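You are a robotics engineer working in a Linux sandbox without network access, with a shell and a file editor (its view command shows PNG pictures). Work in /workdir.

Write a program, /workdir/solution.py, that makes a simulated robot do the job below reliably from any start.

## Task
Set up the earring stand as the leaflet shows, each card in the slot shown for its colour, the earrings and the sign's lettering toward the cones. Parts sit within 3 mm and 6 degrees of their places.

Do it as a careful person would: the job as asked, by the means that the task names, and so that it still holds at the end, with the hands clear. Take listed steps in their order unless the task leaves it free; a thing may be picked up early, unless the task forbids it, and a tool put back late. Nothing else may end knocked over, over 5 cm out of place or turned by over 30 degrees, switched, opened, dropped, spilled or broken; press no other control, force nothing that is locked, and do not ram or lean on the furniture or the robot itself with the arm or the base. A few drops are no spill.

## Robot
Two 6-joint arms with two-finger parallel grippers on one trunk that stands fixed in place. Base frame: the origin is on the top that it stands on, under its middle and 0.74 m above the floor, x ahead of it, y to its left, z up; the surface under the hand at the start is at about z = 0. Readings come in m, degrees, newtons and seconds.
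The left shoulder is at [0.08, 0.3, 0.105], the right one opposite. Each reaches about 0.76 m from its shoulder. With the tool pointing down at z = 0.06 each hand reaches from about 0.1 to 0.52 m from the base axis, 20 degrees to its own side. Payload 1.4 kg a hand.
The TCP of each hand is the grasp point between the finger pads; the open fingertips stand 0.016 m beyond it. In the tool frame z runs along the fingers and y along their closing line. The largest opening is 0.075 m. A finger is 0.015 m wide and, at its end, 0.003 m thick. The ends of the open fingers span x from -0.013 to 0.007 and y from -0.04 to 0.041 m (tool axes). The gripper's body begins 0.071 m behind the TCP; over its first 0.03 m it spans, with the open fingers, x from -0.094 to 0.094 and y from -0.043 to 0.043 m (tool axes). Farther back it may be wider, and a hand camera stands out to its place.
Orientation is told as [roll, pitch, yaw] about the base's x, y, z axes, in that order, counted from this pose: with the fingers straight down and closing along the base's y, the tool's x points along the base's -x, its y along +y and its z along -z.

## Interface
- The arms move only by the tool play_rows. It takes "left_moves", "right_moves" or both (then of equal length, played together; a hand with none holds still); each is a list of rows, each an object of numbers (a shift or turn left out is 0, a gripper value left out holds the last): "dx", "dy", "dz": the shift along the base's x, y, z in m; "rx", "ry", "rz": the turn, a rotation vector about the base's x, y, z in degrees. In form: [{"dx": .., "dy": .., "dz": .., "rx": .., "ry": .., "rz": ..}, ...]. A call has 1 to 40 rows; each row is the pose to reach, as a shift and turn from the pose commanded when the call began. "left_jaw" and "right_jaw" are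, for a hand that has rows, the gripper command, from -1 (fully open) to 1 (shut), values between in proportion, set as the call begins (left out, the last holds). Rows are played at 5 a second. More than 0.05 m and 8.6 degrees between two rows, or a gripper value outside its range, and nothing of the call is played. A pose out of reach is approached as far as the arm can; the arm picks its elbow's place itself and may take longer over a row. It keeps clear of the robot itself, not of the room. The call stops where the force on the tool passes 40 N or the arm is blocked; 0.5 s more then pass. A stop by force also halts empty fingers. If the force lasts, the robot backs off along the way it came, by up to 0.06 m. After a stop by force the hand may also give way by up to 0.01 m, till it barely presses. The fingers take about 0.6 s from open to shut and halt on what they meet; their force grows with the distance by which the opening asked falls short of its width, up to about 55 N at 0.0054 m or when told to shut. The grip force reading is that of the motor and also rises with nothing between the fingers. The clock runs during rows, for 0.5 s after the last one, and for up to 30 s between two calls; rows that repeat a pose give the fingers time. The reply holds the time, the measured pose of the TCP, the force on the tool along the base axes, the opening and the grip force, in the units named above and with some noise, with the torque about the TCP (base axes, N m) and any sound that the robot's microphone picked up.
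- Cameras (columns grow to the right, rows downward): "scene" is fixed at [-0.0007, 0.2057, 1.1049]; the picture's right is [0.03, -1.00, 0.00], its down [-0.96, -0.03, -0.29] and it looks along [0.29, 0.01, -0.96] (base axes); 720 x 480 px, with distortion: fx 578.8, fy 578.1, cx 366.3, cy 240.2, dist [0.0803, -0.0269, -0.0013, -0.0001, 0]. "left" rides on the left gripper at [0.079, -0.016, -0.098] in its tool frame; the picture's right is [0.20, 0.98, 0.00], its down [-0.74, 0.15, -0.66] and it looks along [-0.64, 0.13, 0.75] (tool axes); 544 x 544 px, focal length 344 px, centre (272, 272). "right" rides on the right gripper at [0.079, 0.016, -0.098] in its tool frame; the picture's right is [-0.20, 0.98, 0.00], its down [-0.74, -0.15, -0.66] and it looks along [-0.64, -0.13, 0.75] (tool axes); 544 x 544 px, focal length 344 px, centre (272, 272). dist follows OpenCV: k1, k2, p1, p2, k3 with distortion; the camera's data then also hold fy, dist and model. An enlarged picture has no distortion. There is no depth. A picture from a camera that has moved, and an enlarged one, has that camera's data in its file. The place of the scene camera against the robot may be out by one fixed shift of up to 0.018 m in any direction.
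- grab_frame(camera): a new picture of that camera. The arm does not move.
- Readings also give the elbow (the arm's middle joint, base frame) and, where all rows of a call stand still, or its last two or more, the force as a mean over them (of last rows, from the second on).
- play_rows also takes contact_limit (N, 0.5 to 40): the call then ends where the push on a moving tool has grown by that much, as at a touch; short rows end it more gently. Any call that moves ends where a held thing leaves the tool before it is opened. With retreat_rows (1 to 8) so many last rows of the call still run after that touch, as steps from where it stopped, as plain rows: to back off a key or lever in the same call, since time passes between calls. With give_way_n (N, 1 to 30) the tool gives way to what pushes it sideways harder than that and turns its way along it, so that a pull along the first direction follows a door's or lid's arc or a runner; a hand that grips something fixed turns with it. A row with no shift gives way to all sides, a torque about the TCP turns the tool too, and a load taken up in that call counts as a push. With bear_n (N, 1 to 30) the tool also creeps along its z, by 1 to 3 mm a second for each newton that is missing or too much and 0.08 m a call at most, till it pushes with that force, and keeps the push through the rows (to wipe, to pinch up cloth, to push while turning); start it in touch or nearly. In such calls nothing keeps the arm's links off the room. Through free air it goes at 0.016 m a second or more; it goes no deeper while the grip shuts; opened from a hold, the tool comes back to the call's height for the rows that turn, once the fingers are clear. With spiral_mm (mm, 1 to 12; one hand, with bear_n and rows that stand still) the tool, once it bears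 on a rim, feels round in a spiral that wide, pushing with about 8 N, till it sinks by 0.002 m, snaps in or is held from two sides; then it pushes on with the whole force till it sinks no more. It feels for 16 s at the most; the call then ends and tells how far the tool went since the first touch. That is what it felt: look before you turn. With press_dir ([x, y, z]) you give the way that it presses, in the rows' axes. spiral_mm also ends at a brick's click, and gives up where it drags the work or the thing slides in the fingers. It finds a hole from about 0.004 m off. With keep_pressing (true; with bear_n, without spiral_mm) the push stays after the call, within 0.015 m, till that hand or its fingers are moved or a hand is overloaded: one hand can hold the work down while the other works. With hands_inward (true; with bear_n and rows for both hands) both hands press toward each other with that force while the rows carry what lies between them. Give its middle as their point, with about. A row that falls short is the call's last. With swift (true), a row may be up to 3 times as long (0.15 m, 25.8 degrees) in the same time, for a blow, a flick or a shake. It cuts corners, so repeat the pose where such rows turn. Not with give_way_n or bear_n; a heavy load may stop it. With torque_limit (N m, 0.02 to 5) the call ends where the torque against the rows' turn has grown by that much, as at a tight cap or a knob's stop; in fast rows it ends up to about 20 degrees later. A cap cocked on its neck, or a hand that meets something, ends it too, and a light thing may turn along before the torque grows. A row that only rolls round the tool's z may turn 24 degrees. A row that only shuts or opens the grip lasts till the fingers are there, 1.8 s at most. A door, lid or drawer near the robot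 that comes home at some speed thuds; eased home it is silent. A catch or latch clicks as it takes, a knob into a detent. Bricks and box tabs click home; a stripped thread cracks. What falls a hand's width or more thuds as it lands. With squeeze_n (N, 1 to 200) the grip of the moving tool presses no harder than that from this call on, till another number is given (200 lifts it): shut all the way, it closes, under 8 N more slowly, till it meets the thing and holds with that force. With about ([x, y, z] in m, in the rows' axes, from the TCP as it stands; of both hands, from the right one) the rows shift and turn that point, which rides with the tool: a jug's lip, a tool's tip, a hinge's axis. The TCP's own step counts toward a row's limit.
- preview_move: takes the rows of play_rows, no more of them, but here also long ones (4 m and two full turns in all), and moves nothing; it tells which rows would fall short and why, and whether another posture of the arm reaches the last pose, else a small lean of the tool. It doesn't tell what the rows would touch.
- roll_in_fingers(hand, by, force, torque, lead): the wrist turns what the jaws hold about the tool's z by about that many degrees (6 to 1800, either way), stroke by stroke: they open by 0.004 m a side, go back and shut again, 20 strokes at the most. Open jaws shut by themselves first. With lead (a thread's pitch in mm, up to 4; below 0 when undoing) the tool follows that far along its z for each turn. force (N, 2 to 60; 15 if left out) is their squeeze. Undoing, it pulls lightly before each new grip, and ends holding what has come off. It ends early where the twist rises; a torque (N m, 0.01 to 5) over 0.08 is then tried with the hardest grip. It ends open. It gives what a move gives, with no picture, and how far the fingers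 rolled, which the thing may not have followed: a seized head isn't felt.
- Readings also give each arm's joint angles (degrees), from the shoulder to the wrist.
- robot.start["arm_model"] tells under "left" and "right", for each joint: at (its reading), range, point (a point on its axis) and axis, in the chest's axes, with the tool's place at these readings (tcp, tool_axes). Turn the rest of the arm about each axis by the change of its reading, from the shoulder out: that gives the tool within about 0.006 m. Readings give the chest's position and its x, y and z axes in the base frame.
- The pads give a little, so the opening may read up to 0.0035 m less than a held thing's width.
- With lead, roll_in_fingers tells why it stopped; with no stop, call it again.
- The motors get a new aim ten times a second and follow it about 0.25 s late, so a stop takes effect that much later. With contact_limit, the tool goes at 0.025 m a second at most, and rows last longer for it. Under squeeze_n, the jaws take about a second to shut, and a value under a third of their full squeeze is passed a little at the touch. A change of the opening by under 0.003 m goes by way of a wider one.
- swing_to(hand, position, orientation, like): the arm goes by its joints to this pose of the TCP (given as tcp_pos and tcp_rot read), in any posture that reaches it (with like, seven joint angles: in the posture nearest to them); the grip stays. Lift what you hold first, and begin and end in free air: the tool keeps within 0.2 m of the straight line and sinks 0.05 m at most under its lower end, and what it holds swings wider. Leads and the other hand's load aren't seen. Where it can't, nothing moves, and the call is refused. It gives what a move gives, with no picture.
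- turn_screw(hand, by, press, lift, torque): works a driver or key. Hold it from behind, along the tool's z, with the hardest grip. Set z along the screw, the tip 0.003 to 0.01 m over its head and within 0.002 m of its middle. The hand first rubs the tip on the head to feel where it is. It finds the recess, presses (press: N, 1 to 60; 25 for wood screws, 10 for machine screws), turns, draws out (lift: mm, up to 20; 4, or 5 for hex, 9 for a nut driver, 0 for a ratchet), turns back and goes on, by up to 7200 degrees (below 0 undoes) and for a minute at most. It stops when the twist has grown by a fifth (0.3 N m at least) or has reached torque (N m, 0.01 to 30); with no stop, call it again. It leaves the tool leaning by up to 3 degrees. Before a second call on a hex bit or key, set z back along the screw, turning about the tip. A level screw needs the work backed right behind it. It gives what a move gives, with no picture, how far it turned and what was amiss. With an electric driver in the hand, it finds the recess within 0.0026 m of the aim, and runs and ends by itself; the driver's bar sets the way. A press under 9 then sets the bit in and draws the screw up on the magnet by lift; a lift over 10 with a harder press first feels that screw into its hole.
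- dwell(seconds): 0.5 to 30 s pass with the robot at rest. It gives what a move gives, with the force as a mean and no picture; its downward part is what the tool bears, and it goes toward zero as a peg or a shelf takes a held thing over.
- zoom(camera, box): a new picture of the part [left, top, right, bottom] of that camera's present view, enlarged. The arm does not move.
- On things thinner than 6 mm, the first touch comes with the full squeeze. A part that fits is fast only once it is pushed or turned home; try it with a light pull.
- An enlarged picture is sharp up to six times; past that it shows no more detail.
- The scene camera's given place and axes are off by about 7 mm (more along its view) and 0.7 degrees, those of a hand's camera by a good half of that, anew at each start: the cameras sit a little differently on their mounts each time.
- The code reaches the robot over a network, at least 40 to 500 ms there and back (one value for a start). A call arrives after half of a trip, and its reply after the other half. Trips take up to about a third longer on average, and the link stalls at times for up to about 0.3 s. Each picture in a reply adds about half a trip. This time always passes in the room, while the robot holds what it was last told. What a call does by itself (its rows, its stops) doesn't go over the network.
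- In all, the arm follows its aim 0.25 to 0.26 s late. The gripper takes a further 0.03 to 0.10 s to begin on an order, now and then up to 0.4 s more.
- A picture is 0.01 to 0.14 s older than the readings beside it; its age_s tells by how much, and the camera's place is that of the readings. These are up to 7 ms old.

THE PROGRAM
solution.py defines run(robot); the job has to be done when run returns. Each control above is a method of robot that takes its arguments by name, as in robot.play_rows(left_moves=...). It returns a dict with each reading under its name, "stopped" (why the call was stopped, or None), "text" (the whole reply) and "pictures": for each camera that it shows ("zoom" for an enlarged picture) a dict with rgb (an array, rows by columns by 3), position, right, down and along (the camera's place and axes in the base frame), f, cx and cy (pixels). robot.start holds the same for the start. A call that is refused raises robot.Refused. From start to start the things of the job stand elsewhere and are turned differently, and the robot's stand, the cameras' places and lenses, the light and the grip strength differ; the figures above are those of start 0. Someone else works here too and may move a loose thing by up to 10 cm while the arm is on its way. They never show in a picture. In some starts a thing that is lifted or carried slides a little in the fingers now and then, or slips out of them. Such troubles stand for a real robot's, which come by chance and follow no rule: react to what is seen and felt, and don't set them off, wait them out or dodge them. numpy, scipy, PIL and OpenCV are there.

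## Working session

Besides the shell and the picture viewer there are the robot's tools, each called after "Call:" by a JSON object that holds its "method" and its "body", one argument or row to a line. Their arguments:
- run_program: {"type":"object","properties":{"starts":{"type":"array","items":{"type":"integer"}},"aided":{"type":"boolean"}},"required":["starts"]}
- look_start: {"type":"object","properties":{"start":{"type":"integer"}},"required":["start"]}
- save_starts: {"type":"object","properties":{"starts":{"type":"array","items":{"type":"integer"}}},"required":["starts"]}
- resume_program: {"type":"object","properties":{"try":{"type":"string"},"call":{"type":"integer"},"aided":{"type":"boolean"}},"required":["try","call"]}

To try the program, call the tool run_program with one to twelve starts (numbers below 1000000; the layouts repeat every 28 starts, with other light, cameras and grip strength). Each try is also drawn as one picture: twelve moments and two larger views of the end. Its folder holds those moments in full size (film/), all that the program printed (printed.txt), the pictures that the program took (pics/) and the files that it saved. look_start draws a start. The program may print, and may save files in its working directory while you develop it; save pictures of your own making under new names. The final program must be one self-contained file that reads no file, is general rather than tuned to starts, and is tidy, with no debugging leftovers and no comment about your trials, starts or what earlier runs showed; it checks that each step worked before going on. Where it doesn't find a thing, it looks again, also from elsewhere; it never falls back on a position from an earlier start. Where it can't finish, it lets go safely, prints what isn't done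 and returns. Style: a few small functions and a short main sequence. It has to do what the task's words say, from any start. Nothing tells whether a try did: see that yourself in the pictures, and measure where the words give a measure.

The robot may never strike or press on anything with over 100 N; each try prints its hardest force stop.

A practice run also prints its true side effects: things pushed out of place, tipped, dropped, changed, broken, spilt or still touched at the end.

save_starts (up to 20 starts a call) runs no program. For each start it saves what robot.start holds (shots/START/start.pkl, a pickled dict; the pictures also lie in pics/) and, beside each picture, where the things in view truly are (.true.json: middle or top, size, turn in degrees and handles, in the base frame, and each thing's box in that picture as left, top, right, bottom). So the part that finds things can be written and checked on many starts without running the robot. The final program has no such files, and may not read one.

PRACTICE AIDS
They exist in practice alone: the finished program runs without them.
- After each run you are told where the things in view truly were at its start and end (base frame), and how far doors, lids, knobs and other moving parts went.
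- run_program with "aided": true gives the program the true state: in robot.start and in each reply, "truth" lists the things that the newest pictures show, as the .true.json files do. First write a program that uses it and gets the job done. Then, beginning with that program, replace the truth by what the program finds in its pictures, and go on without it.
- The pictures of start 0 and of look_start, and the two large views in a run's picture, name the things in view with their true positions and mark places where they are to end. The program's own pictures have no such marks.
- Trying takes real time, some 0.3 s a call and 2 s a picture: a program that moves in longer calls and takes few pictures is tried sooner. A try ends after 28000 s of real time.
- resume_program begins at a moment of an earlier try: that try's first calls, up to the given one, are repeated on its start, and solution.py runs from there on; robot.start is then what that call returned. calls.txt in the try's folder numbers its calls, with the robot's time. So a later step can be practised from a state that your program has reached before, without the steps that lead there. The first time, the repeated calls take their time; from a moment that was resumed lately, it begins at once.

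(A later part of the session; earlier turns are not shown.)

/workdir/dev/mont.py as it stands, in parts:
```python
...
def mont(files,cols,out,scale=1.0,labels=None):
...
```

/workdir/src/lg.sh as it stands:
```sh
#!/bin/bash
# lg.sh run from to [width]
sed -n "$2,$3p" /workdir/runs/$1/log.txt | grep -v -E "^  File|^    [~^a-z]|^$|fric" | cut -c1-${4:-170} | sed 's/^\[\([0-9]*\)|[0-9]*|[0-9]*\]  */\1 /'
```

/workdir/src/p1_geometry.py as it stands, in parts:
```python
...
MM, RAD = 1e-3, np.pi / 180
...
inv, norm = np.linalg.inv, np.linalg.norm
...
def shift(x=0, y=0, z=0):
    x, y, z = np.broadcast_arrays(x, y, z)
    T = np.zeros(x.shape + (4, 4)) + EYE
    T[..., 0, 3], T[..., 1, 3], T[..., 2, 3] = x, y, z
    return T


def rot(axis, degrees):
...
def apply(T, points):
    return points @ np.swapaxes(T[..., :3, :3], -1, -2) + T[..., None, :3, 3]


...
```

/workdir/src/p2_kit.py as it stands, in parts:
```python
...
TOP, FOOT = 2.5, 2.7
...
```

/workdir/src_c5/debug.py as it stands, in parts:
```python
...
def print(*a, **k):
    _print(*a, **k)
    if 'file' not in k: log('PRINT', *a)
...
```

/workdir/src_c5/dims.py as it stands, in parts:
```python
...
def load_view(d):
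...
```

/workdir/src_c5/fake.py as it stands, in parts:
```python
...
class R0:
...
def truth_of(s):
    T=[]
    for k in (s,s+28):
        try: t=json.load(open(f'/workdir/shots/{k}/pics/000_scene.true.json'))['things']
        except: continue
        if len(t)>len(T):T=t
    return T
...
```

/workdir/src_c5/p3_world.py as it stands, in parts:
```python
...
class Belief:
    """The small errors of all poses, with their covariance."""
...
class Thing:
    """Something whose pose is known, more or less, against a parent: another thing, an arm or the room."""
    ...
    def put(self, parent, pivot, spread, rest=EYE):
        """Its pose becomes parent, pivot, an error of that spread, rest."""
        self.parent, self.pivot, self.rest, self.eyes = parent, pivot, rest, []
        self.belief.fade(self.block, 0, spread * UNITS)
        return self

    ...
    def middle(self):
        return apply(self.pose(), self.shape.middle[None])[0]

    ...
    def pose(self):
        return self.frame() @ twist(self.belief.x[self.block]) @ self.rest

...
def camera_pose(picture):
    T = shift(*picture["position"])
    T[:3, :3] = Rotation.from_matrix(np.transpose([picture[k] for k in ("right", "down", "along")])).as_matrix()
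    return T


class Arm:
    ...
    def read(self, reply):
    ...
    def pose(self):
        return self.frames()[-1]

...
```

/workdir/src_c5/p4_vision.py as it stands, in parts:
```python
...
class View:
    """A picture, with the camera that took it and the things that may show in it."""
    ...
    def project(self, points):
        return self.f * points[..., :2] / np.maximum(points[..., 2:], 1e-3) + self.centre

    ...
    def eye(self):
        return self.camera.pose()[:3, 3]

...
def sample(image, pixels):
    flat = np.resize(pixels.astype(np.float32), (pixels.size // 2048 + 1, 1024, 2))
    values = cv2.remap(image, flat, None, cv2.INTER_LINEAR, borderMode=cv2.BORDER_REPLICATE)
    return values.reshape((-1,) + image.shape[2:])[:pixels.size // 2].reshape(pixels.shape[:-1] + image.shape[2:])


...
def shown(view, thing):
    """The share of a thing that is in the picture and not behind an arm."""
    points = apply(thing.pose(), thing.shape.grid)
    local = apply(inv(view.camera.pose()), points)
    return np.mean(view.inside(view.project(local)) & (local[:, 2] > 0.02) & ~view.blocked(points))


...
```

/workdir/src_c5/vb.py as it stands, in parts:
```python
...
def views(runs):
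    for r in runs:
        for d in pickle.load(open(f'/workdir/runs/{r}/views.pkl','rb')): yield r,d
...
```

```bash
cd /workdir; for s in 41 43 45 51 39 53 34 40 33; do echo == $s; grep -c . runs/018_start$s/log.txt; tail -1 runs/018_start$s/log.txt | cut -c1-80; grep -n "PRINT" runs/018_start$s/log.txt | cut -c1-150 | head -12; done; cat src/t4.py; cat src/fake.py | head -80
```

```text
== 41
175
[81|1882|688] PRINT Not done: side, side, rail, rail, cone, cone, sign, yellow c
110:[60|597|126] PRINT Looking elsewhere: the goal is out of reach
123:[65|836|241] PRINT Looking elsewhere: the goal is out of reach
139:[72|1208|394] PRINT Looking elsewhere: no free way was found
147:[74|1586|575] PRINT Looking elsewhere: the goal is out of reach
151:[75|1677|615] PRINT Looking elsewhere: no free way was found
156:[76|1713|620] PRINT Looking elsewhere: the goal is out of reach
161:[77|1775|647] PRINT Looking elsewhere: the goal is out of reach
170:[80|1860|684] PRINT Looking elsewhere: the goal is out of reach
174:[81|1882|688] PRINT Giving up: not found: leaflet
175:[81|1882|688] PRINT Not done: side, side, rail, rail, cone, cone, sign, yellow card, blue card, orange card, black card, red card, white card, gre
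== 43
170
[66|2827|1308] PRINT Not done: side, side, rail, rail, cone, cone, sign, yellow 
64:[33|376|86] PRINT Looking elsewhere: the goal is out of reach
72:[36|645|194] PRINT Looking elsewhere: no free way was found
88:[43|1130|407] PRINT Looking elsewhere: no free way was found
93:[44|1232|441] PRINT Looking elsewhere: the goal is out of reach
98:[45|1272|447] PRINT Looking elsewhere: the goal is out of reach
105:[47|1520|565] PRINT Looking elsewhere: no free way was found
110:[48|1562|575] PRINT Looking elsewhere: the goal is out of reach
114:[49|1634|608] PRINT Looking elsewhere: no free way was found
121:[51|1902|728] PRINT Looking elsewhere: no free way was found
133:[56|2232|932] PRINT Looking elsewhere: no free way was found
137:[57|2285|964] PRINT Looking elsewhere: no free way was found
148:[61|2567|1155] PRINT Looking elsewhere: no free way was found
== 45
534

== 51
182

== 39
335

== 53
579
[471|2470|307] PRINT The stand is set up.
257:[191|1201|158] PRINT Trying again: the goal is out of reach
580:[471|2470|307] PRINT The stand is set up.
== 34
523

164:[105|729|116] PRINT Trying again: the plinth isn't where it was
== 40
541
[440|2262|292] PRINT The stand is set up.
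172:[115|769|113] PRINT Trying again: the rail isn't where it was
542:[440|2262|292] PRINT The stand is set up.
== 33
694
[560|2625|331] PRINT The stand is set up.
150:[93|660|110] PRINT Trying again: the plinth isn't where it was
695:[560|2625|331] PRINT The stand is set up.
# kinematic dry run of the whole job
exec(open('/workdir/src/sim.py').read())
import traceback
def log(*a): print(s,'%.0f'%(time.time()-t0),R.rows,R.calls,*a,flush=True)
def align(v,things,*a,**k): return {t:1 for t in things}
_t=take
def take(b,p,a,g): R.width=g.width;_t(b,p,a,g)
_f=find_path
def find_path(b,arm,goal):
    t=time.time()
    try: return _f(b,arm,goal)
    except Trouble: pickle.dump((b.belief,b.things,b.arms,b.fence,arm,goal),open('/tmp/fail%d.pkl'%s,'wb'));log('  FAIL path',[x.name for x in traceback.extract_stack()[-5:-2]],arm.name,arm.load and arm.load.name,why(b,arm,arm.q),'|',why(b,arm,goal),goal);raise
    finally:
        if time.time()-t>5: log('  slow %.0f'%(time.time()-t),arm.name,arm.load and arm.load.name,gauge(b,arm,load_points(arm))(np.array([arm.q,goal]))*1e3,traceback.extract_stack()[-3].name)
_p=plan_route
def plan_route(b,p,se):
    t=time.time();r=_p(b,p,se);OUT.append('%s:%s%.0f'%(p.name[:3],''.join(x.arm.name[0] for x in r[0] or [])+'@'*bool(r[1] and not any(r[1][0] is x for x in se)),r[2]));return r
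def survey(b):
    fence_off(b,250)
    for a in b.arms: wake(b,a)
    from_truth(b,R.start['truth'])
    b.cones=[c for c in b.cones if c.found()]
KINDS=part_kinds();part_kinds=lambda:KINDS
for s in map(int,sys.argv[1:]):
    t0=time.time();R=Fake(s);OUT=[]
    try: run(R)
    except Exception: print(traceback.format_exc())
    log(*OUT)
import glob,pickle,time,sys,json
for f in sorted(glob.glob('/workdir/src/p[1-9]_*.py')): exec(compile(open(f).read(),f,'exec'))
sys.path.insert(0,'/workdir/dev');from mont import mont
np.set_printoptions(precision=2,suppress=True,linewidth=170)
exec(open('/workdir/src/truth.py').read())
class R0:
    def __init__(s,n): s.start=pickle.load(open(f'/workdir/shots/{n}/start.pkl','rb'))
def truth_of(s):
    T=[]
    for k in (s,s+28):
        try: t=json.load(open(f'/workdir/shots/{k}/pics/000_scene.true.json'))['things']
        except: continue
        if len(t)>len(T):T=t
    return T
def setq(arm,q,op=None):
    arm.q=np.array(q,float);arm.torques=weight_torques(arm.side,arm.q);arm.memo=(None,None);arm.reading=joint_frames(arm.side,arm.q)[-1]
    if op is not None: arm.opening=op
```

```bash
cd /workdir; sed -n '143,150p' runs/018_start42/calls.txt | cut -c1-700; ls runs/018_start42 | grep -v ov; python - <<'E'
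import pickle
s=pickle.load(open('/workdir/shots/0/start.pkl','rb'))
import pprint; pprint.pprint(s['arm_model']['left'])
E
cat src/sim.py; cat src/truth.py
```

```text
143 434.9 s play_rows
144 436.3 s play_rows
145 436.7 s grab_frame
146 446.4 s play_rows
147 446.8 s grab_frame
148 450.1 s play_rows
149 480.5 s zoom
150 511.1 s grab_frame
calls.txt
film
film.png
log.txt
pics
printed.txt
solution.py
views.pkl
{'at': [0.37, 25.81, 0.0, 75.68, 80.14, 89.76, 0.38],
 'axis': [[0.0, 0.0, -1.0],
          [0.0065, 1.0, 0.0],
          [0.0, 0.0, 0.0],
          [0.0065, 1.0, 0.0],
          [0.0065, 1.0, 0.0],
          [0.9996, -0.0065, -0.0284],
          [0.0285, 0.004, 0.9996]],
 'point': [[0.06, 0.3, -0.0409],
           [0.08, 0.2998, 0.0],
           [0.08, 0.2998, 0.0],
           [0.1949, 0.2991, 0.2377],
           [0.447, 0.2975, 0.2477],
           [0.4844, 0.2972, 0.1726],
           [0.4439, 0.2974, 0.1385]],
 'range': [[-148.0, 173.0],
           [-88.0, 118.0],
           [0.0, 0.0],
           [2.0, 175.0],
           [-88.0, 88.0],
           [2.0, 178.0],
           [-118.0, 118.0]],
 'slides': [False, False, False, False, False, False, False],
 'tcp': [0.3962, 0.2968, 0.0088],
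 'tool_axes': [[-0.9996, -0.0001, 0.0285],
               [-0.0003, 1.0, -0.004],
               [-0.0285, -0.004, -0.9996]]}
exec(open('/workdir/src/fake.py').read())
class Fake:
    class Refused(Exception): pass
    def __init__(s,n):
        s.start=dict(R0(n).start);s.start['truth']=truth_of(n);s.r={k:v for k,v in s.start.items() if k!='pictures'};s.r['stopped']=None;s.r['text']='';s.rows=0;s.calls=0
        s.T={}
        for h in ('left','right'):
            a,b,c=s.r[h+'_tcp_rot'];s.T[h]=shift(*s.r[h+'_tcp_pos'])@rot('z',c)@rot('y',b)@rot('x',a)@DOWN
    def play_rows(s,**k):
        s.calls+=1
        for h in s.T:
            if h+'_moves' in k:
                R=np.array([[r[c] for c in ('dx','dy','dz','rx','ry','rz')] for r in k[h+'_moves']]);s.rows+=len(R)
                P=np.array([s.T[h]]+[changed(s.T[h],r*[1,1,1,RAD,RAD,RAD]) for r in R]);d=change(P[:-1],P[1:])
                assert len(R)<=40 and norm(d[:,:3],axis=1).max()<.05 and norm(d[:,3:],axis=1).max()<8.6*RAD,(len(R),d)
                s.T[h]=P[-1];s.r[h+'_tcp_pos']=P[-1][:3,3];s.r[h+'_tcp_rot']=Rotation.from_matrix((P[-1]@DOWN)[:3,:3]).as_euler('xyz',True)
                if h+'_jaw' in k: s.r[h+'_opening']=(1-k[h+'_jaw'])/2*.075 if k[h+'_jaw']<1 else s.width
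        return s.r
    def grab_frame(s,camera): return dict(pictures={camera:s.start['pictures'][camera]})
    def zoom(s,camera,box): return dict(pictures={'zoom':s.start['pictures'][camera]})

def why(b,arm,q,op=None,skip=()):
    allt=b.placed()+[b.other(arm),b.fence];own=gauge(b,arm,load_points(arm),allt)(q[None],op)[0]
    r={t.name:gauge(b,arm,load_points(arm),[u for u in allt if u is not t])(q[None],op)[0] for t in allt if t not in skip}
    return ('own %.0f '%(own*1e3))*int(own<.03)+' '.join('%s %.0f'%(n,g*1e3) for n,g in r.items() if g<min(own,.02))
def from_truth(b, T, k=1):
    fl = lambda c, a, z=0: shift(c[0], c[1], z) @ rot('z', a)
    by = lambda n: [x for x in T if x['name'] == n]
    F = np.array((1, 1, .1, .05, .05, .7))
    p = by('slate plinth')[0]; b.plinth.put(None, fl(p['centre'], p['yaw']), F)
    g = by('earring sign')[0]; b.part_board.put(None, fl(g['centre'], g['yaw']) @ shift(0, -0.039), F)
    g = by('green display card')[0]; CB = fl(g['centre'], g['yaw']) @ shift(0.084, -0.069); b.card_board.put(None, CB, F)
    b.leaflet.put(None, fl(CB[:2, 3] + [0.174, 0.289], -91), (10, 10, .1, .1, .1, 3))
    for t, x in zip(b.sides, (-.075, .069)): t.put(b.part_board, shift(x, .109, .027) @ rot('z', 90), (.5, 2.5, .4, .3, 1.5, .5)); t.lift = .021
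    b.sign.put(b.part_board, shift(0, .039, .009), (1.5, .7, .3, 2, .2, .5)); b.sign.lift = .018
    for i, c in enumerate('orange pink yellow white green black red blue'.split()):
        b.cards[c].put(b.card_board, shift(CARD_X[i % 4] * MM, -.005 + .08 * (i // 4), .012), (1, 1, .3, 4, .3, 1)); b.cards[c].lift = .018
    for t, x in zip(b.rails, by('slotted rail')):
        X = shift(*x['centre']) @ rot('z', x['yaw']) @ shift(z=-.013)
        t.put(None, X, (1, 1, 1, 1 + x['tilt'], .3 + x['tilt'] / 3, .7))
    for t, x in zip(b.cones, by('ring cone')):
        if x['tilt'] < 30: t.put(None, fl(x['centre'], 0, x['centre'][2] - .027), (1, 1, .5, .1, .1, 0))
        else: t.put(None, fl(x['centre'], (x['yaw'] % 180)) @ shift(y=.026) @ CONE_RESTS[1].pose, (2, 2, 2, 10, 10, 0))
    for t in (b.plinth, b.part_board, b.card_board): t.eyes = [np.zeros(3), np.ones(3)]
    fence_off(b, 0)
```

```bash
cd /workdir/runs; for d in 017_* 018_*; do echo $d $(stat -c %y $d/ov001.jpg | cut -c12-19) $(stat -c %y $d/log.txt | cut -c12-19) $(grep -o '^\[[0-9|]*\]' $d/log.txt | tail -1); done; ls; df -h /workdir | tail -1; tail -40 018_start34/log.txt | cut -c1-200 | grep -v "^    [~^]"
```

```text
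017_start0 21:57:49 22:36:24 [482|2342|345]
017_start2 21:57:47 22:46:45 [587|2964|387]
017_start21 21:57:50 22:35:18 [462|2276|314]
017_start9 21:57:49 22:33:42 [455|2180|294]
018_start33 23:46:42 00:29:55 [560|2625|331]
018_start34 23:46:52 00:18:36 [349|1942|260]
018_start39 23:47:18 00:08:22 [228|1295|165]
018_start40 23:46:17 00:23:27 [440|2262|292]
018_start41 23:46:50 00:17:37 [81|1882|688]
018_start42 23:47:21 01:22:45 [188|5758|3181]
018_start43 23:46:10 00:32:53 [66|2827|1308]
018_start45 23:46:14 00:20:22 [383|2079|249]
018_start51 23:46:17 23:57:09 [91|684|112]
018_start53 23:46:51 00:27:22 [471|2470|307]
003_start0
004_start0
005_start32
006_start37
007_start9
008_start0
008_start11
008_start16
008_start2
008_start23
008_start26
009_start9
010_start0
010_start2
010_start21
010_start9
011_start0
011_start2
011_start21
011_start9
012_start2
013_start0
013_start1
013_start2
013_start21
013_start9
014_start0
014_start1
014_start2
014_start21
014_start9
015_start0
015_start11
015_start2
015_start7
016_start11
016_start14
016_start16
016_start23
016_start3
016_start5
017_start0
017_start2
017_start21
017_start9
018_start33
018_start34
018_start39
018_start40
018_start41
018_start42
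018_start43
018_start45
018_start51
018_start53
/dev/vda        252G  3.5G   78G   5% /
    raise Trouble(f"the {arm.name} arm was stopped: {reply['stopped'] or 'out of reach'}")
<run_path>.Trouble: the right arm was stopped: stopped in row 18 (right hand): the held thing left the tool; the commanded pose is now the measured one

During handling of the above exception, another exception occurred:

Traceback (most recent call last):
  File "solution.py", line 1938, in run
    try: _run(robot)
         ~~~~^^^^^^^
  File "solution.py", line 1856, in run
    carry_out(bench, step)
  File "solution.py", line 1844, in carry_out
    mount(bench, *choose(bench, open_options(bench, step)))
  File "solution.py", line 1815, in mount
    recover(bench, part)
  File "solution.py", line 1883, in g
    r = f(*a, **k)
  File "solution.py", line 1787, in recover
    relocate(bench, part)
  File "solution.py", line 1771, in relocate
    search(bench, [thing], thing.last, 0.1, 0.17 + 0.4 * norm(thing.shape.high - thing.shape.low))
  File "solution.py", line 1468, in search
    spotted = spot(view, [thing for thing in things if not thing.found()])
  File "solution.py", line 1919, in spot
    r = _spot(view, things, guesses); log('   spotted', *[t.name + ' ' + _vt(t) for t in r]); return r
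  File "solution.py", line 779, in spot
    fits = [(best_fit(view, thing, [*guesses, *hunt(view, thing)]), thing) for thing in sorts]
                                               ~~~~^^^^^^^^^^^^^
  File "solution.py", line 712, in hunt
    k, ways = rng.choice(k, 20000, p=odds / odds.sum()), rng.integers(len(thing.rests), size=20000)
                                                         ~~~~~~~~~~~~^^^^^^^^^^^^^^^^^^^^^^^^^^^^^^
  File "numpy/random/_generator.pyx", line 677, in numpy.random._generator.Generator.integers
  File "numpy/random/_bounded_integers.pyx", line 1334, in numpy.random._bounded_integers._rand_int64
ValueError: high <= 0
```

```bash
cd /workdir; cat src/vw.py; grep -n "ov1[0-9][0-9]" runs/018_start34/log.txt | tail -5 | cut -c1-200; ls runs/018_start34/film runs/018_start34/pics | tail -32; cat runs/018_start34/printed.txt | head -30
```

```text
# usage: vw.py run cols scale n1 n2 ...  (raw views; prefix o for overlay)
import sys,pickle,cv2,numpy as np
sys.path.insert(0,'/workdir/dev');from mont import mont
run=sys.argv[1];V=None;ims=[]
for a in sys.argv[4:]:
    if ':' in a: run,a=a.split(':');V=None
    if a[0]=='o': im=cv2.imread(f'/workdir/runs/{run}/ov{int(a[1:]):03d}.jpg');im=cv2.resize(im,None,fx=1/1.5*float(sys.argv[3]),fy=1/1.5*float(sys.argv[3]),interpolation=cv2.INTER_AREA)
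    else:
        V=V or {d['n']:d for d in pickle.load(open(f'/workdir/runs/{run}/views.pkl','rb'))}
        im=cv2.imdecode(V[int(a)]['png'],1)[...,::-1];im=(255*(im/255.)**.75).astype(np.uint8);im=cv2.resize(im,None,fx=float(sys.argv[3]),fy=float(sys.argv[3]),interpolation=cv2.INTER_AREA)
    ims.append(np.ascontiguousarray(im))
mont(ims,int(sys.argv[2]),'/workdir/v/a.png',1,sys.argv[4:])
439:[339|1884|248]   ov121 right plin100 card94 side100 rail96 rail100 pink100 *gree98 
455:[342|1899|252]   ov122 right plin100 part77 side87 rail53 rail70 sign83 yell66 red 100 *gree4 
458:[345|1916|255]   ov123 scene *plin71 card98 part98 side91 side89 rail83 rail89 sign94 yell78 blue64 oran91 blac11 red 64 whit46 pink92 
460:[347|1932|258]   ov124 left *plin78 card13 side94 side81 rail86 rail86 yell34 blue10 oran91 blac91 
463:[349|1940|259]   ov125 scene plin73 card99 part99 side84 side98 rail85 rail95 sign98 yell82 blue19 oran93 blac25 red 64 whit28 
353_right.json
353_right.png
356_right.json
356_right.png
360_right.json
360_right.png
365_right.json
365_right.png
367_right.json
367_right.png
368_zoom.json
368_zoom.png
370_right.json
370_right.png
371_zoom.json
371_zoom.png
374_right.json
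374_right.png
377_right.json
377_right.png
381_right.json
381_right.png
385_right.json
385_right.png
388_right.json
388_right.png
391_zoom.json
391_zoom.png
393_left.json
393_left.png
396_zoom.json
396_zoom.png
Trying again: the plinth isn't where it was
fit(view, thing, [*guesses, *hunt(view, thing)]), thing) for thing in sorts]
                                               ~~~~^^^^^^^^^^^^^
  File "solution.py", line 712, in hunt
    k, ways = rng.choice(k, 20000, p=odds / odds.sum()), rng.integers(len(thing.rests), size=20000)
                                                         ~~~~~~~~~~~~^^^^^^^^^^^^^^^^^^^^^^^^^^^^^^
  File "numpy/random/_generator.pyx", line 677, in numpy.random._generator.Generator.integers
  File "numpy/random/_bounded_integers.pyx", line 1334, in numpy.random._bounded_integers._rand_int64
ValueError: high <= 0
```

View /workdir/runs/018_start34/film.png

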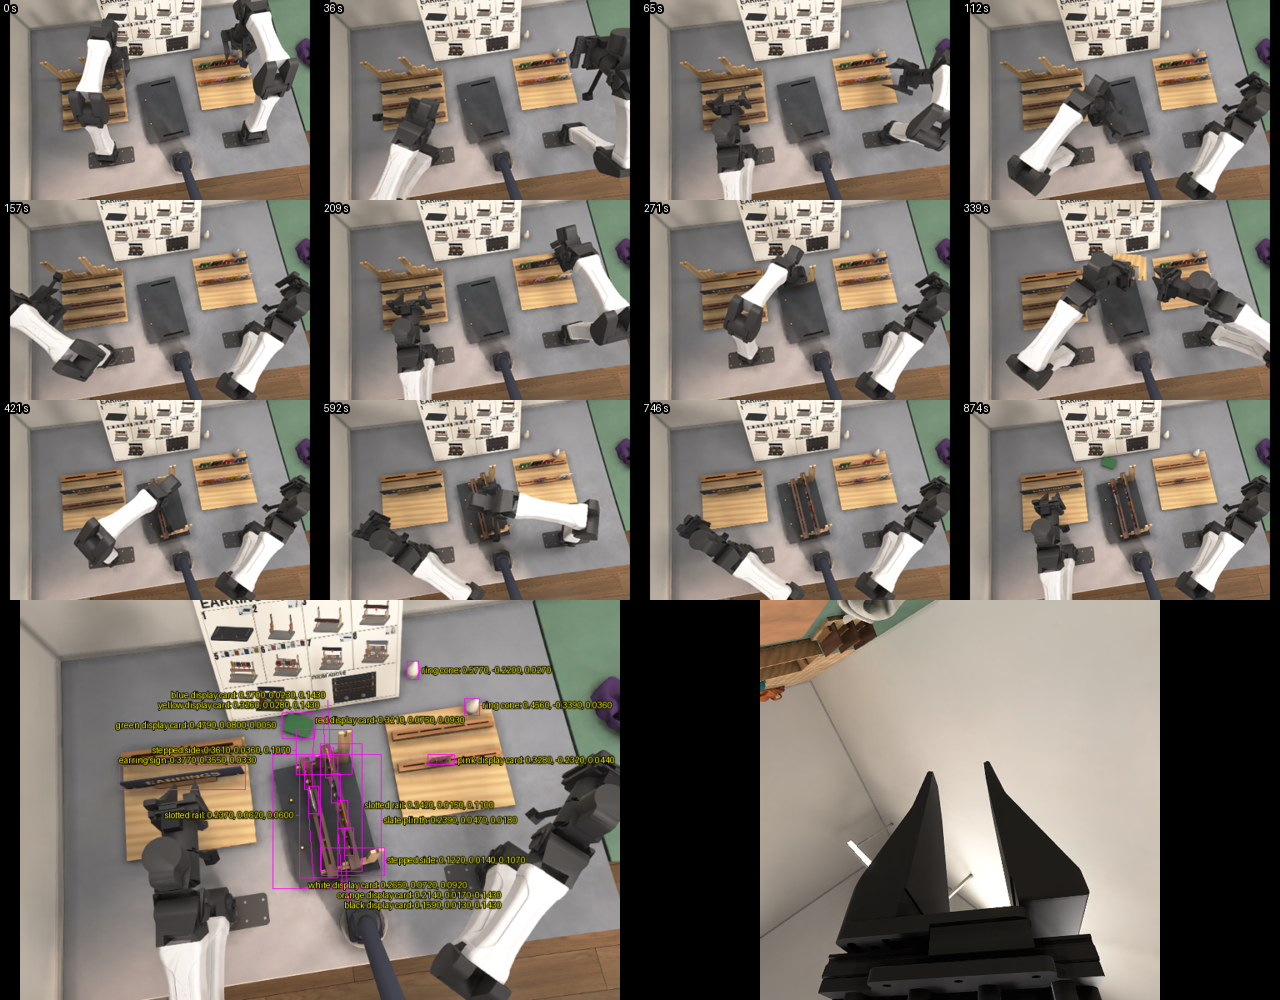

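```bash
cd /workdir; python src/vw.py 018_start34 2 1.0 121 122 124 125; src/lg.sh 018_start34 425 445 220
```

```text
328 r 5 rub err [-0.7 -0.2  3. ] F [0.0, 0.6, 1.9] op 0.6 rel [ 0.5  0.4  0.1  0.1 -0.1  0. ] 
329 ov118 right plin92 card62 part43 side91 rail81 rail99 sign96 blue30 oran97 *whit99 rel [ 0.3  0.6 -0.   0.1 -0.3 -0.1]
330 jaws r 19.5 -> 19.6 0.1
331 r 8 follow err [-0.2 -0.3 -0.5] F [0.1, 0.5, 1.1] op 19.6 rel [-0.2  0.1 -0.2  0.   0.1 -0. ] 
332 ov119 right plin93 card59 part52 side97 rail71 rail88 sign96 blue11 oran100 blac96 red 100 gree100 *whit92 rel [-0.3  0.1 -0.2  4.   0.   0.4]
332 ROUTE green card ['right'] 1.5
332 TAKE green card right at [ 0.  0. 62.] z [-0.3  0.  -1. ] x [ 1.  -0.  -0.3]
333 jaws r 27.5 -> 27.6 0.1
334 r 23 follow err [-0.8  0.9  0.9] F [-2.4, -0.4, -0.9] op 27.6  
335 ov120 right plin100 card87 part55 rail89 rail82 blue92 oran100 *gree95 pink97 
336 r 7 follow err [0.4 0.4 1.3] F [0.2, -0.3, 0.4] op 27.6  
337 jaws r 0.0 -> 0.7 45.9
338 r 4 glide err [-0.   0.  -1.9] F [0.2, 0.0, -0.4] op 0.7  
339 ov121 right plin100 card94 side100 rail96 rail100 pink100 *gree98 
339 INSERT green card
340 r 29 follow err [153.4  40.7  52. ] F [0.5, -0.8, -0.6] op 0.1 rel [-159.5  -52.8   84.4  -22.5   17.8   14.8] stopped in row 18 (right hand): the held thing left the tool; the commanded pose is now t
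340 RECOVER green card t) for joint in path.T]))
```

View /workdir/v/a.png

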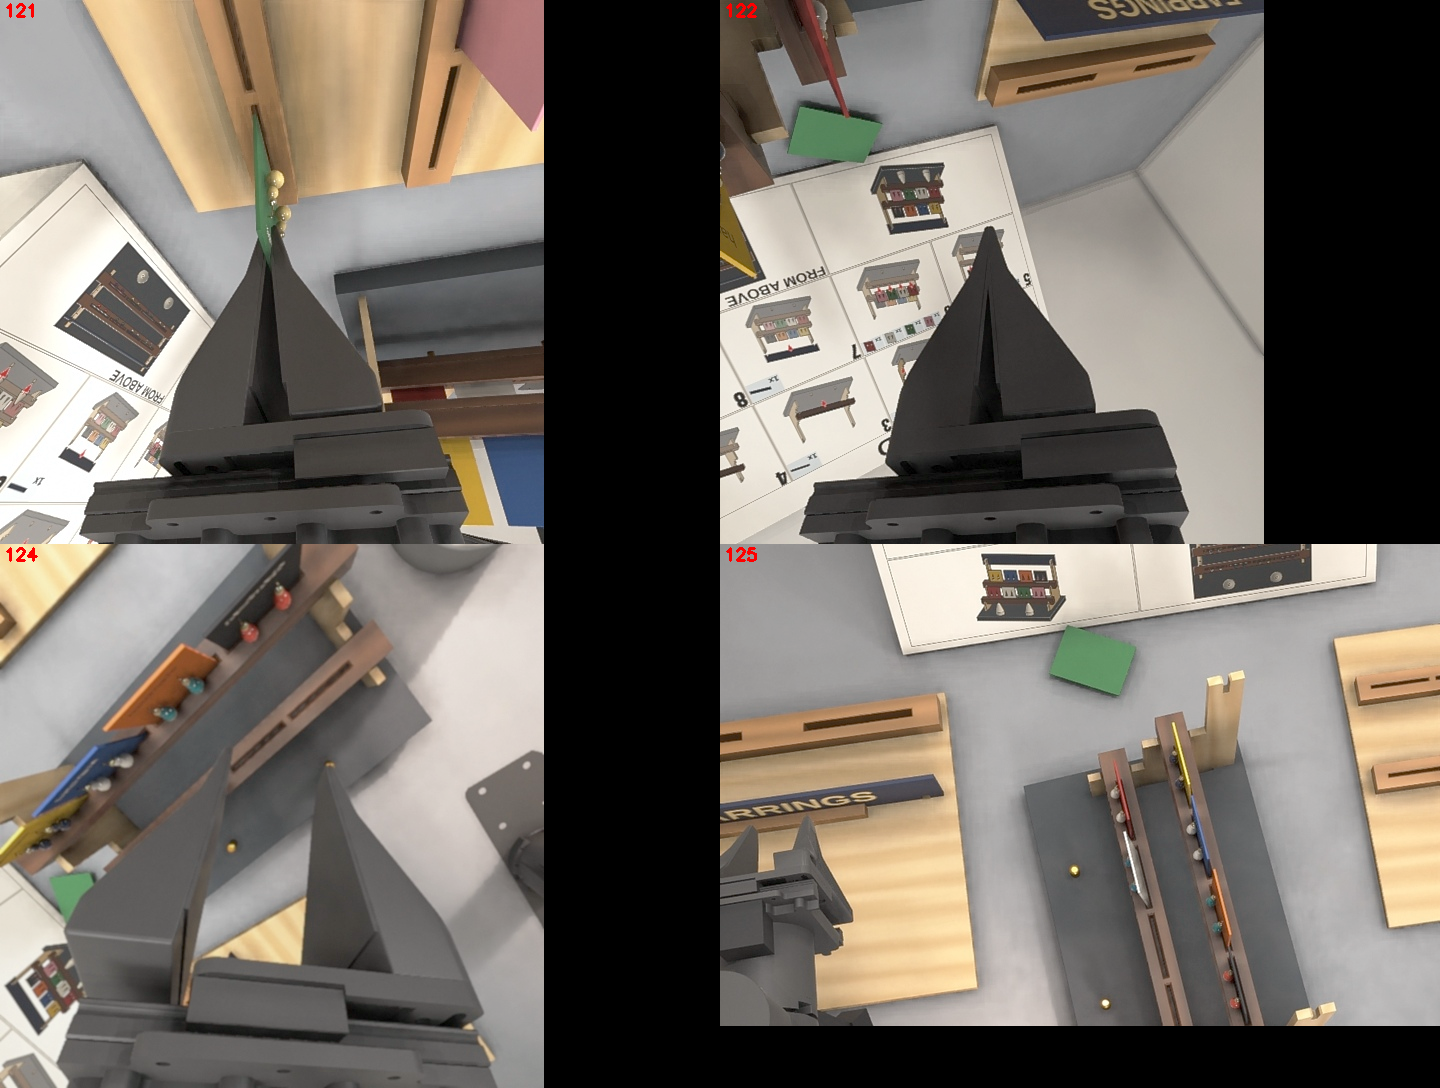

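```bash
cd /workdir; grep -E "ov[0-9]|fit leaf|spotted|PRINT" runs/018_start41/log.txt | cut -c1-130 | head -60; python src/vw.py 018_start41 3 0.7 1 5 6 8 10 12 018_start43:1 6 8; cat src/dims.py | head -30
```

```text
[6|35|5]   ov1 scene  
[6|66|15]      fit leaflet 0.46
[6|66|16]    spotted plinth [277.  254.1  19.4] yaw -89 up 1.00
[9|91|17]   ov2 left *plin95 
[13|114|18]   ov3 scene plin92 
[13|128|24]      fit leaflet 0.55
[13|128|24]    spotted card board [331.8 -32.2  12.9] yaw -90 up 1.00
[15|145|27]   ov4 right plin90 *card97 
[18|158|28]   ov5 scene plin91 card72 
[18|166|34]      fit leaflet 0.31
[18|166|34]    spotted
[20|186|36]   ov6 left plin100 card97 
[20|199|42]      fit leaflet 0.00
[20|199|42]    spotted
[22|212|42]   ov7 scene plin91 card74 
[22|222|48]      fit leaflet 0.36
[22|222|48]    spotted
[25|238|48]   ov8 scene plin94 card70 
[25|247|54]      fit leaflet 0.29
[25|247|54]    spotted
[26|253|54]   ov9 scene plin93 card73 
[26|268|60]      fit leaflet 0.00
[26|268|60]    spotted
[28|282|61]   ov10 left plin78 
[28|296|68]      fit leaflet 0.40
[28|296|68]    spotted part board [334.4 561.7  14.8] yaw -89 up 1.00
[31|316|70]   ov11 left plin100 *part97 
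[34|330|72]   ov12 right card76 
[34|335|74]      fit leaflet 0.00
[34|335|74]    spotted
[37|349|74]   ov13 scene plin87 card73 part70 
[37|359|77]      fit leaflet 0.12
[37|359|77]    spotted
[38|366|78]   ov14 scene plin86 card75 part70 
[38|377|81]      fit leaflet 0.33
[38|377|81]    spotted
[39|383|82]   ov15 scene plin88 card74 part77 
[39|393|85]      fit leaflet 0.30
[39|393|85]    spotted
[41|403|86]   ov16 scene plin88 card75 part70 
[41|416|89]      fit leaflet 0.22
[41|416|89]    spotted
[43|432|91]   ov17 left plin100 part78 
[43|442|95]      fit leaflet 0.58
[43|442|95]    spotted
[45|457|95]   ov18 scene plin88 card73 part70 
[45|466|99]      fit leaflet 0.29
[45|466|99]    spotted
[47|482|100]   ov19 right card56 
[47|485|102]      fit leaflet 0.00
[47|485|102]    spotted
[49|498|102]   ov20 scene plin89 card70 part73 
[49|502|104]      fit leaflet 0.31
[49|502|104]    spotted
[50|508|105]   ov21 scene plin89 card71 part70 
[50|516|108]      fit leaflet 0.17
[50|516|108]    spotted
[51|523|108]   ov22 scene plin89 card70 part70 
[51|527|112]      fit leaflet 0.32
[51|527|112]    spotted
# usage: dims.py name reach runs...   per-plane offsets of a shape from saved views
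exec(open('/workdir/src/fake.py').read())
SH={'plinth':PLINTH,'side':SIDE,'rail':RAIL,'sign':SIGN,'cone':CONE,'part board':PART_BOARD,'card board':CARD_BOARD,'leaflet':LEAFLET,'table':TABLE,'fixtures':FIXTURES}
SH.update({c+' card':s for c,s in CARDS.items()})
class FA:
    def __init__(s,sp): s.sp=sp
    def spheres(s): return s.sp
def load_view(d):
    B=Belief();cam=Thing(B,d['cam']).put(None,d['T'],np.zeros(6));arms=[FA(s) for s in d['spheres']];T=[];nf=0
    for n,P,par in d['things']:
        if n=='finger': sh=finger_shape(1-2*(nf%2));nf+=1
        elif n in SH: sh=SH[n]
        else: continue
        t=Thing(B,n,sh).put(None,P,np.zeros(6));t.par=par;T.append(t)
    if d['cam']!='scene':
        k=('left','right').index(d['cam']);m,r=arms[k].sp;arms[k]=FA((m[r>.035],r[r>.035]))
    img=d['rgb'] if 'rgb' in d else cv2.imdecode(d['png'],1)
    return View(dict(rgb=img,f=d['f'],cx=d['c'][0]+.5,cy=d['c'][1]+.5),cam,T,arms)
if __name__=='__main__':
    name,reach=sys.argv[1],float(sys.argv[2]);rows=[];keys={}
    for run in sys.argv[3:]:
      for d in pickle.load(open(run+'/views.pkl','rb')):
        v=load_view(d);sc=v.scene()
        for t in v.things:
            if not (t.name==name or name=='card' and t.name.endswith(' card')): continue
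            e=outline(v,sc,[t],4)
            if len(e.points)<30: continue
            off,w=measure(v,e,contrast(v,sc,e,1.5),reach)
            if (w>.2).mean()<.5: continue
            L=apply(inv(sc[t]),e.points);E=t.shape.edges;a,b=E[:,0],E[:,1]
```

View /workdir/v/a.png

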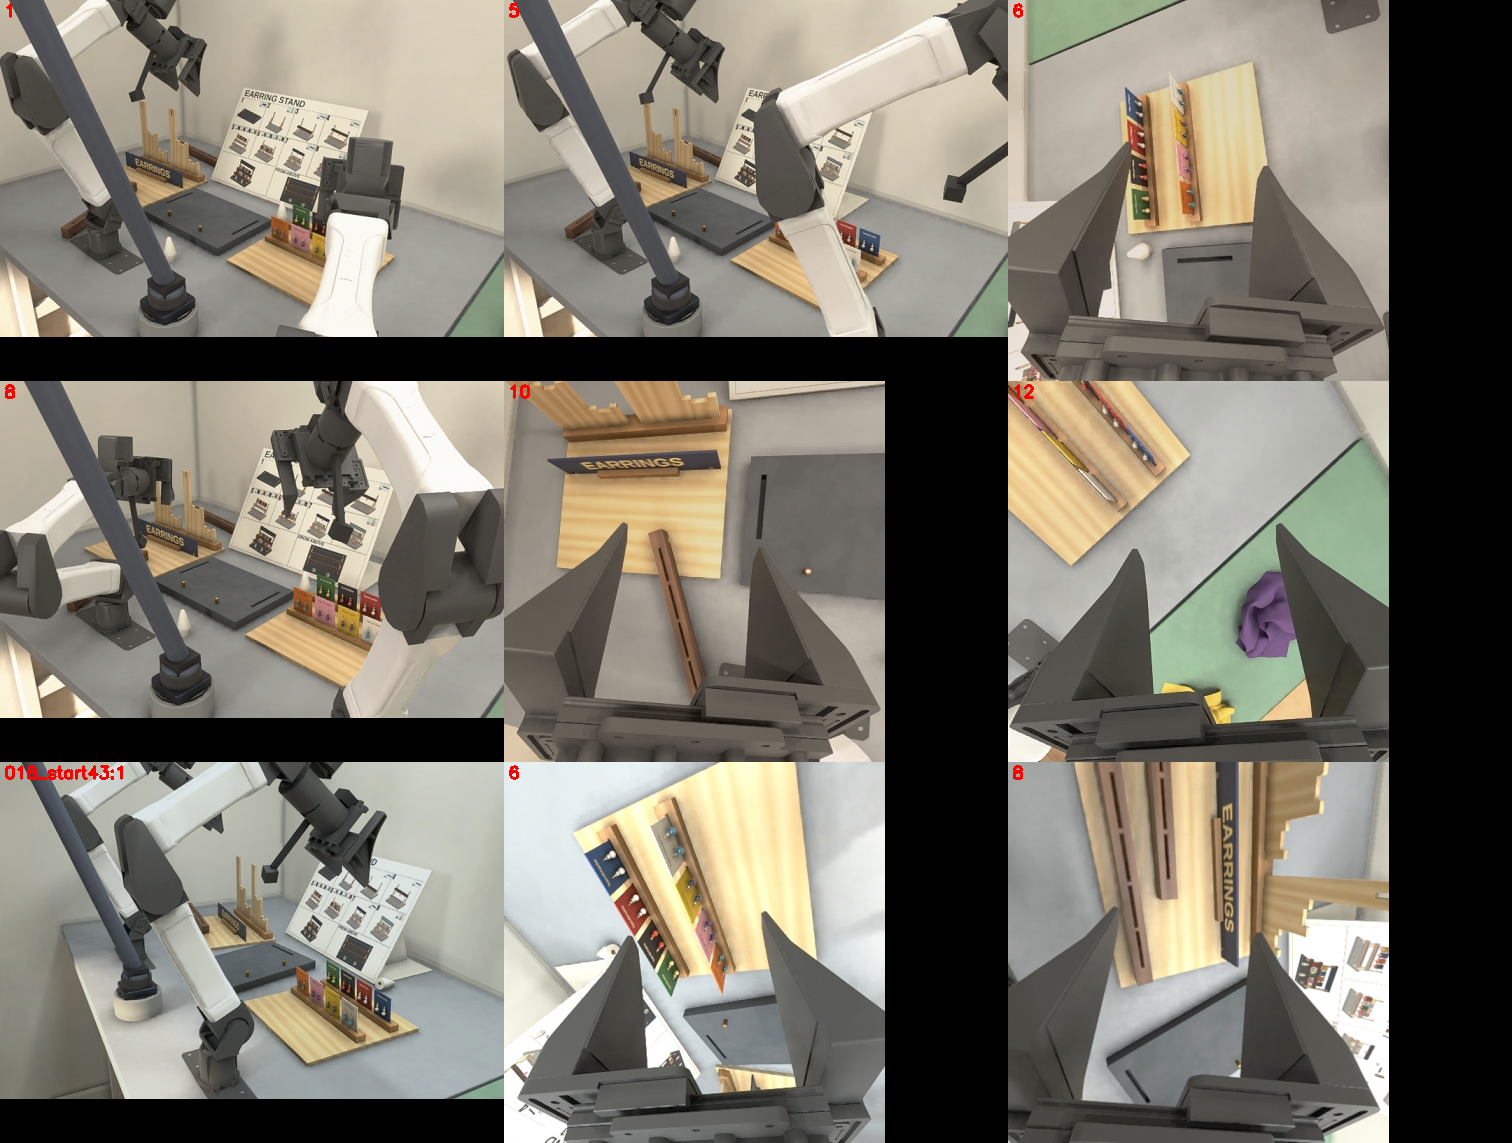

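```bash
cd /workdir; cat src/leaf.py; cat dev/mont.py; ls shots | wc -l; python -c "
import json
for t in json.load(open('shots/3/pics/000_scene.true.json'))['things']: print(t)
" | cut -c1-260; python -c "
import json
print(json.load(open('shots/3/pics/000_scene.true.json')).keys())"
```

```text
exec(open('/workdir/src/dims.py').read().split("if __name__")[0])
def mk(p): return Shape((PAPER,[[(x,y+back,z) for x in (-p[0],p[0]) for y,z in ((0,FOOT),(p[1],p[2])) for back in (0,1)]]))
for r in sys.argv[1:]:
    V=[d for d in pickle.load(open(f'/workdir/runs/{r}/views.pkl','rb'))[10:] if d['cam']!='scene'][::2];V=[load_view(d) for d in V]
    L0=[t for t in V[-1].things if t.name=='leaflet'][0].pose();C=[t for t in V[-1].things if t.name=='card board'][0].pose()
    x=np.array([212,154,260,0,0,0.])
    P=lambda x:L0@shift(x[3]*MM,x[4]*MM)@rot('z',x[5])
    for reach in (10,8,5,3,2):
        S=mk(x);rows=[]
        for v in V:
            t=[t for t in v.things if t.name=='leaflet'][0];t.shape=S;t.pivot=P(x);sc=v.scene();e=outline(v,sc,[t],8)
            if len(e.points)<5: continue
            off,w=measure(v,e,contrast(v,sc,e,1.5),reach);l=apply(inv(sc[t]),e.points)*1e3;u=(l[:,2]-FOOT)/(x[2]-FOOT)
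            def px(y): 
                m=l+np.c_[l[:,0]/x[0]*(y[0]-x[0]),u*(y[1]-x[1]),u*(y[2]-x[2])];return (v.project(apply(inv(v.camera.pose())@P(y),m*MM))*e.normals).sum(1)
            J=np.transpose([(px(x+d*.01)-px(x))/.01 for d in np.eye(6)]);rows.append(np.c_[J,off,w])
        R=np.vstack(rows);J,off,w=R[:,:6],R[:,6],R[:,7];dx=np.zeros(6)
        for wd in (reach,reach/2,reach/3,1):
            W=w/(1+((off-J@dx)/wd)**2)**2;dx=np.linalg.solve(J.T*W@J+np.eye(6)*.1,J.T*W@off)
        x=x+dx
    L=P(x);print(r,x,'rel',(L[:2,3]-C[:2,3])*1e3,'cb',C[:2,3]*1e3,np.degrees(np.arctan2(L[1,0],L[0,0])).round(1),'inl %.2f'%np.mean((w>.2)&(abs(off-J@dx)<1)),flush=True)
import cv2,sys,numpy as np
def mont(files,cols,out,scale=1.0,labels=None):
    ims=[cv2.imread(f) if isinstance(f,str) else f for f in files]
    ims=[cv2.resize(i,None,fx=scale,fy=scale,interpolation=cv2.INTER_AREA if scale<1 else cv2.INTER_CUBIC) for i in ims]
    h=max(i.shape[0] for i in ims);w=max(i.shape[1] for i in ims)
    rows=(len(ims)+cols-1)//cols
    M=np.zeros((rows*h,cols*w,3),np.uint8)
    for k,i in enumerate(ims):
        i=i.copy()
        if labels: cv2.putText(i,str(labels[k]),(4,16),0,0.55,(0,0,255),2)
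        M[k//cols*h:k//cols*h+i.shape[0],k%cols*w:k%cols*w+i.shape[1]]=i
    cv2.imwrite(out,M)
40
{'name': 'slate plinth', 'centre': [0.338, 0.247, 0.018], 'size': [0.28, 0.184, 0.036], 'yaw': 12.0, 'tilt': 0, 'foot_top_z': [0.0, 0.036], 'box': [310, 171, 390, 288]}
{'name': 'stepped side', 'centre': [0.45, 0.62, 0.112], 'size': [0.006, 0.122, 0.201], 'yaw': 0.0, 'tilt': 0, 'foot_top_z': [0.011, 0.212], 'box': [154, 110, 228, 163]}
{'name': 'slotted rail', 'centre': [0.327, 0.574, 0.022], 'size': [0.27, 0.022, 0.026], 'yaw': -93.0, 'tilt': 0, 'foot_top_z': [0.009, 0.035], 'box': [150, 190, 264, 226]}
{'name': 'ring cone', 'centre': [0.277, -0.271, 0.011], 'size': [0.028, 0.027, 0.054], 'yaw': -79.0, 'tilt': 104, 'foot_top_z': [-0.012, 0.033], 'box': [558, 277, 581, 298]}
{'name': 'stepped side', 'centre': [0.45, 0.476, 0.112], 'size': [0.006, 0.122, 0.201], 'yaw': 0.0, 'tilt': 0, 'foot_top_z': [0.011, 0.212], 'box': [220, 120, 286, 172]}
{'name': 'slotted rail', 'centre': [0.159, 0.469, 0.019], 'size': [0.27, 0.022, 0.026], 'yaw': -3.0, 'tilt': 3, 'foot_top_z': [0.0, 0.039], 'box': [210, 225, 257, 344]}
{'name': 'ring cone', 'centre': [0.393, -0.218, 0.027], 'size': [0.028, 0.027, 0.054], 'yaw': -144.0, 'tilt': 0, 'foot_top_z': [0.0, 0.054], 'box': [543, 229, 558, 245]}
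{'name': 'red display card', 'centre': [0.408, -0.088, 0.044], 'size': [0.048, 0.009, 0.064], 'yaw': -90.0, 'tilt': 4, 'foot_top_z': [0.012, 0.076], 'box': [485, 209, 510, 221]}
{'name': 'white display card', 'centre': [0.328, -0.144, 0.044], 'size': [0.048, 0.009, 0.064], 'yaw': -90.0, 'tilt': 4, 'foot_top_z': [0.012, 0.076], 'box': [506, 245, 533, 256]}
{'name': 'green display card', 'centre': [0.408, 0.024, 0.044], 'size': [0.048, 0.009, 0.064], 'yaw': -90.0, 'tilt': 4, 'foot_top_z': [0.012, 0.076], 'box': [436, 201, 460, 214]}
{'name': 'pink display card', 'centre': [0.328, -0.032, 0.044], 'size': [0.048, 0.009, 0.064], 'yaw': -90.0, 'tilt': 4, 'foot_top_z': [0.012, 0.076], 'box': [457, 237, 481, 249]}
{'name': 'yellow display card', 'centre': [0.328, -0.088, 0.044], 'size': [0.048, 0.009, 0.064], 'yaw': -90.0, 'tilt': 4, 'foot_top_z': [0.012, 0.076], 'box': [481, 241, 507, 252]}
{'name': 'blue display card', 'centre': [0.408, -0.144, 0.044], 'size': [0.048, 0.009, 0.064], 'yaw': -90.0, 'tilt': 4, 'foot_top_z': [0.012, 0.076], 'box': [509, 213, 535, 225]}
{'name': 'orange display card', 'centre': [0.328, 0.024, 0.044], 'size': [0.048, 0.009, 0.064], 'yaw': -90.0, 'tilt': 4, 'foot_top_z': [0.012, 0.076], 'box': [432, 233, 456, 245]}
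{'name': 'black display card', 'centre': [0.408, -0.032, 0.044], 'size': [0.048, 0.009, 0.064], 'yaw': -90.0, 'tilt': 4, 'foot_top_z': [0.012, 0.076], 'box': [461, 205, 485, 217]}
{'name': 'earring sign', 'centre': [0.38, 0.545, 0.033], 'size': [0.27, 0.004, 0.048], 'yaw': -90.0, 'tilt': 0, 'foot_top_z': [0.009, 0.057], 'box': [167, 174, 265, 199]}
dict_keys(['time_s', 'things'])
```

```bash
cd /workdir; export OMP_NUM_THREADS=1; cat > src/lr.py <<'E'
exec(open('/workdir/src/dims.py').read().split("if __name__")[0])
def rect(v,P,s=2.0):
    u,w=np.meshgrid(np.arange(-220,220,1/s),np.arange(310,-10,-1/s));d=np.array([0,146,262.8]);d=d/norm(d)
    X=(u[...,None]*[1,0,0]+w[...,None]*d+[0,0,FOOT])*MM
    return sample(v.image,v.project(apply(inv(v.camera.pose())@P,X.reshape(-1,3)))).reshape(u.shape+(3,))[...,::-1].astype(np.uint8)
if sys.argv[1]=='all':
    ims=[];L=[]
    for s in range(40):
        st=R0(s).start;p=st['pictures']['scene'];B=Belief();v=View(p,Thing(B,'s').put(None,camera_pose(p),np.zeros(6)),[],[])
        g=[x for x in truth_of(s%28) if x['name']=='green display card']
        if not g: continue
        g=g[0];CB=shift(*g['centre'][:2])@rot('z',g['yaw'])@shift(.084,-.069)
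        ims.append(np.ascontiguousarray(rect(v,shift(*(CB[:2,3]+[.172,.292]))@rot('z',-90),0.6)));L.append(s)
    mont(ims,7,'/workdir/v/a.png',1,L)
else:
    best=[]
    for r in sys.argv[1:]:
      for d in pickle.load(open(f'/workdir/runs/{r}/views.pkl','rb')):
        v=load_view(d);t=[t for t in v.things if t.name=='leaflet']
        if not t or d['n']<8: continue
        t=t[0];sh=shown(v,t);dist=norm(v.eye()-t.middle())
        best.append((sh**3*v.f/dist,r,d['n'],rect(v,t.pose(),1.5)))
    best.sort(key=lambda x:-x[0]);mont([np.ascontiguousarray(b[3]) for b in best[:4]],2,'/workdir/v/b.png',1,[b[1]+' %d'%b[2] for b in best[:4]])
E
python src/lr.py all; python src/lr.py 018_start40 018_start33 018_start53 017_start0 018_start45
```

```text
(no output)
```

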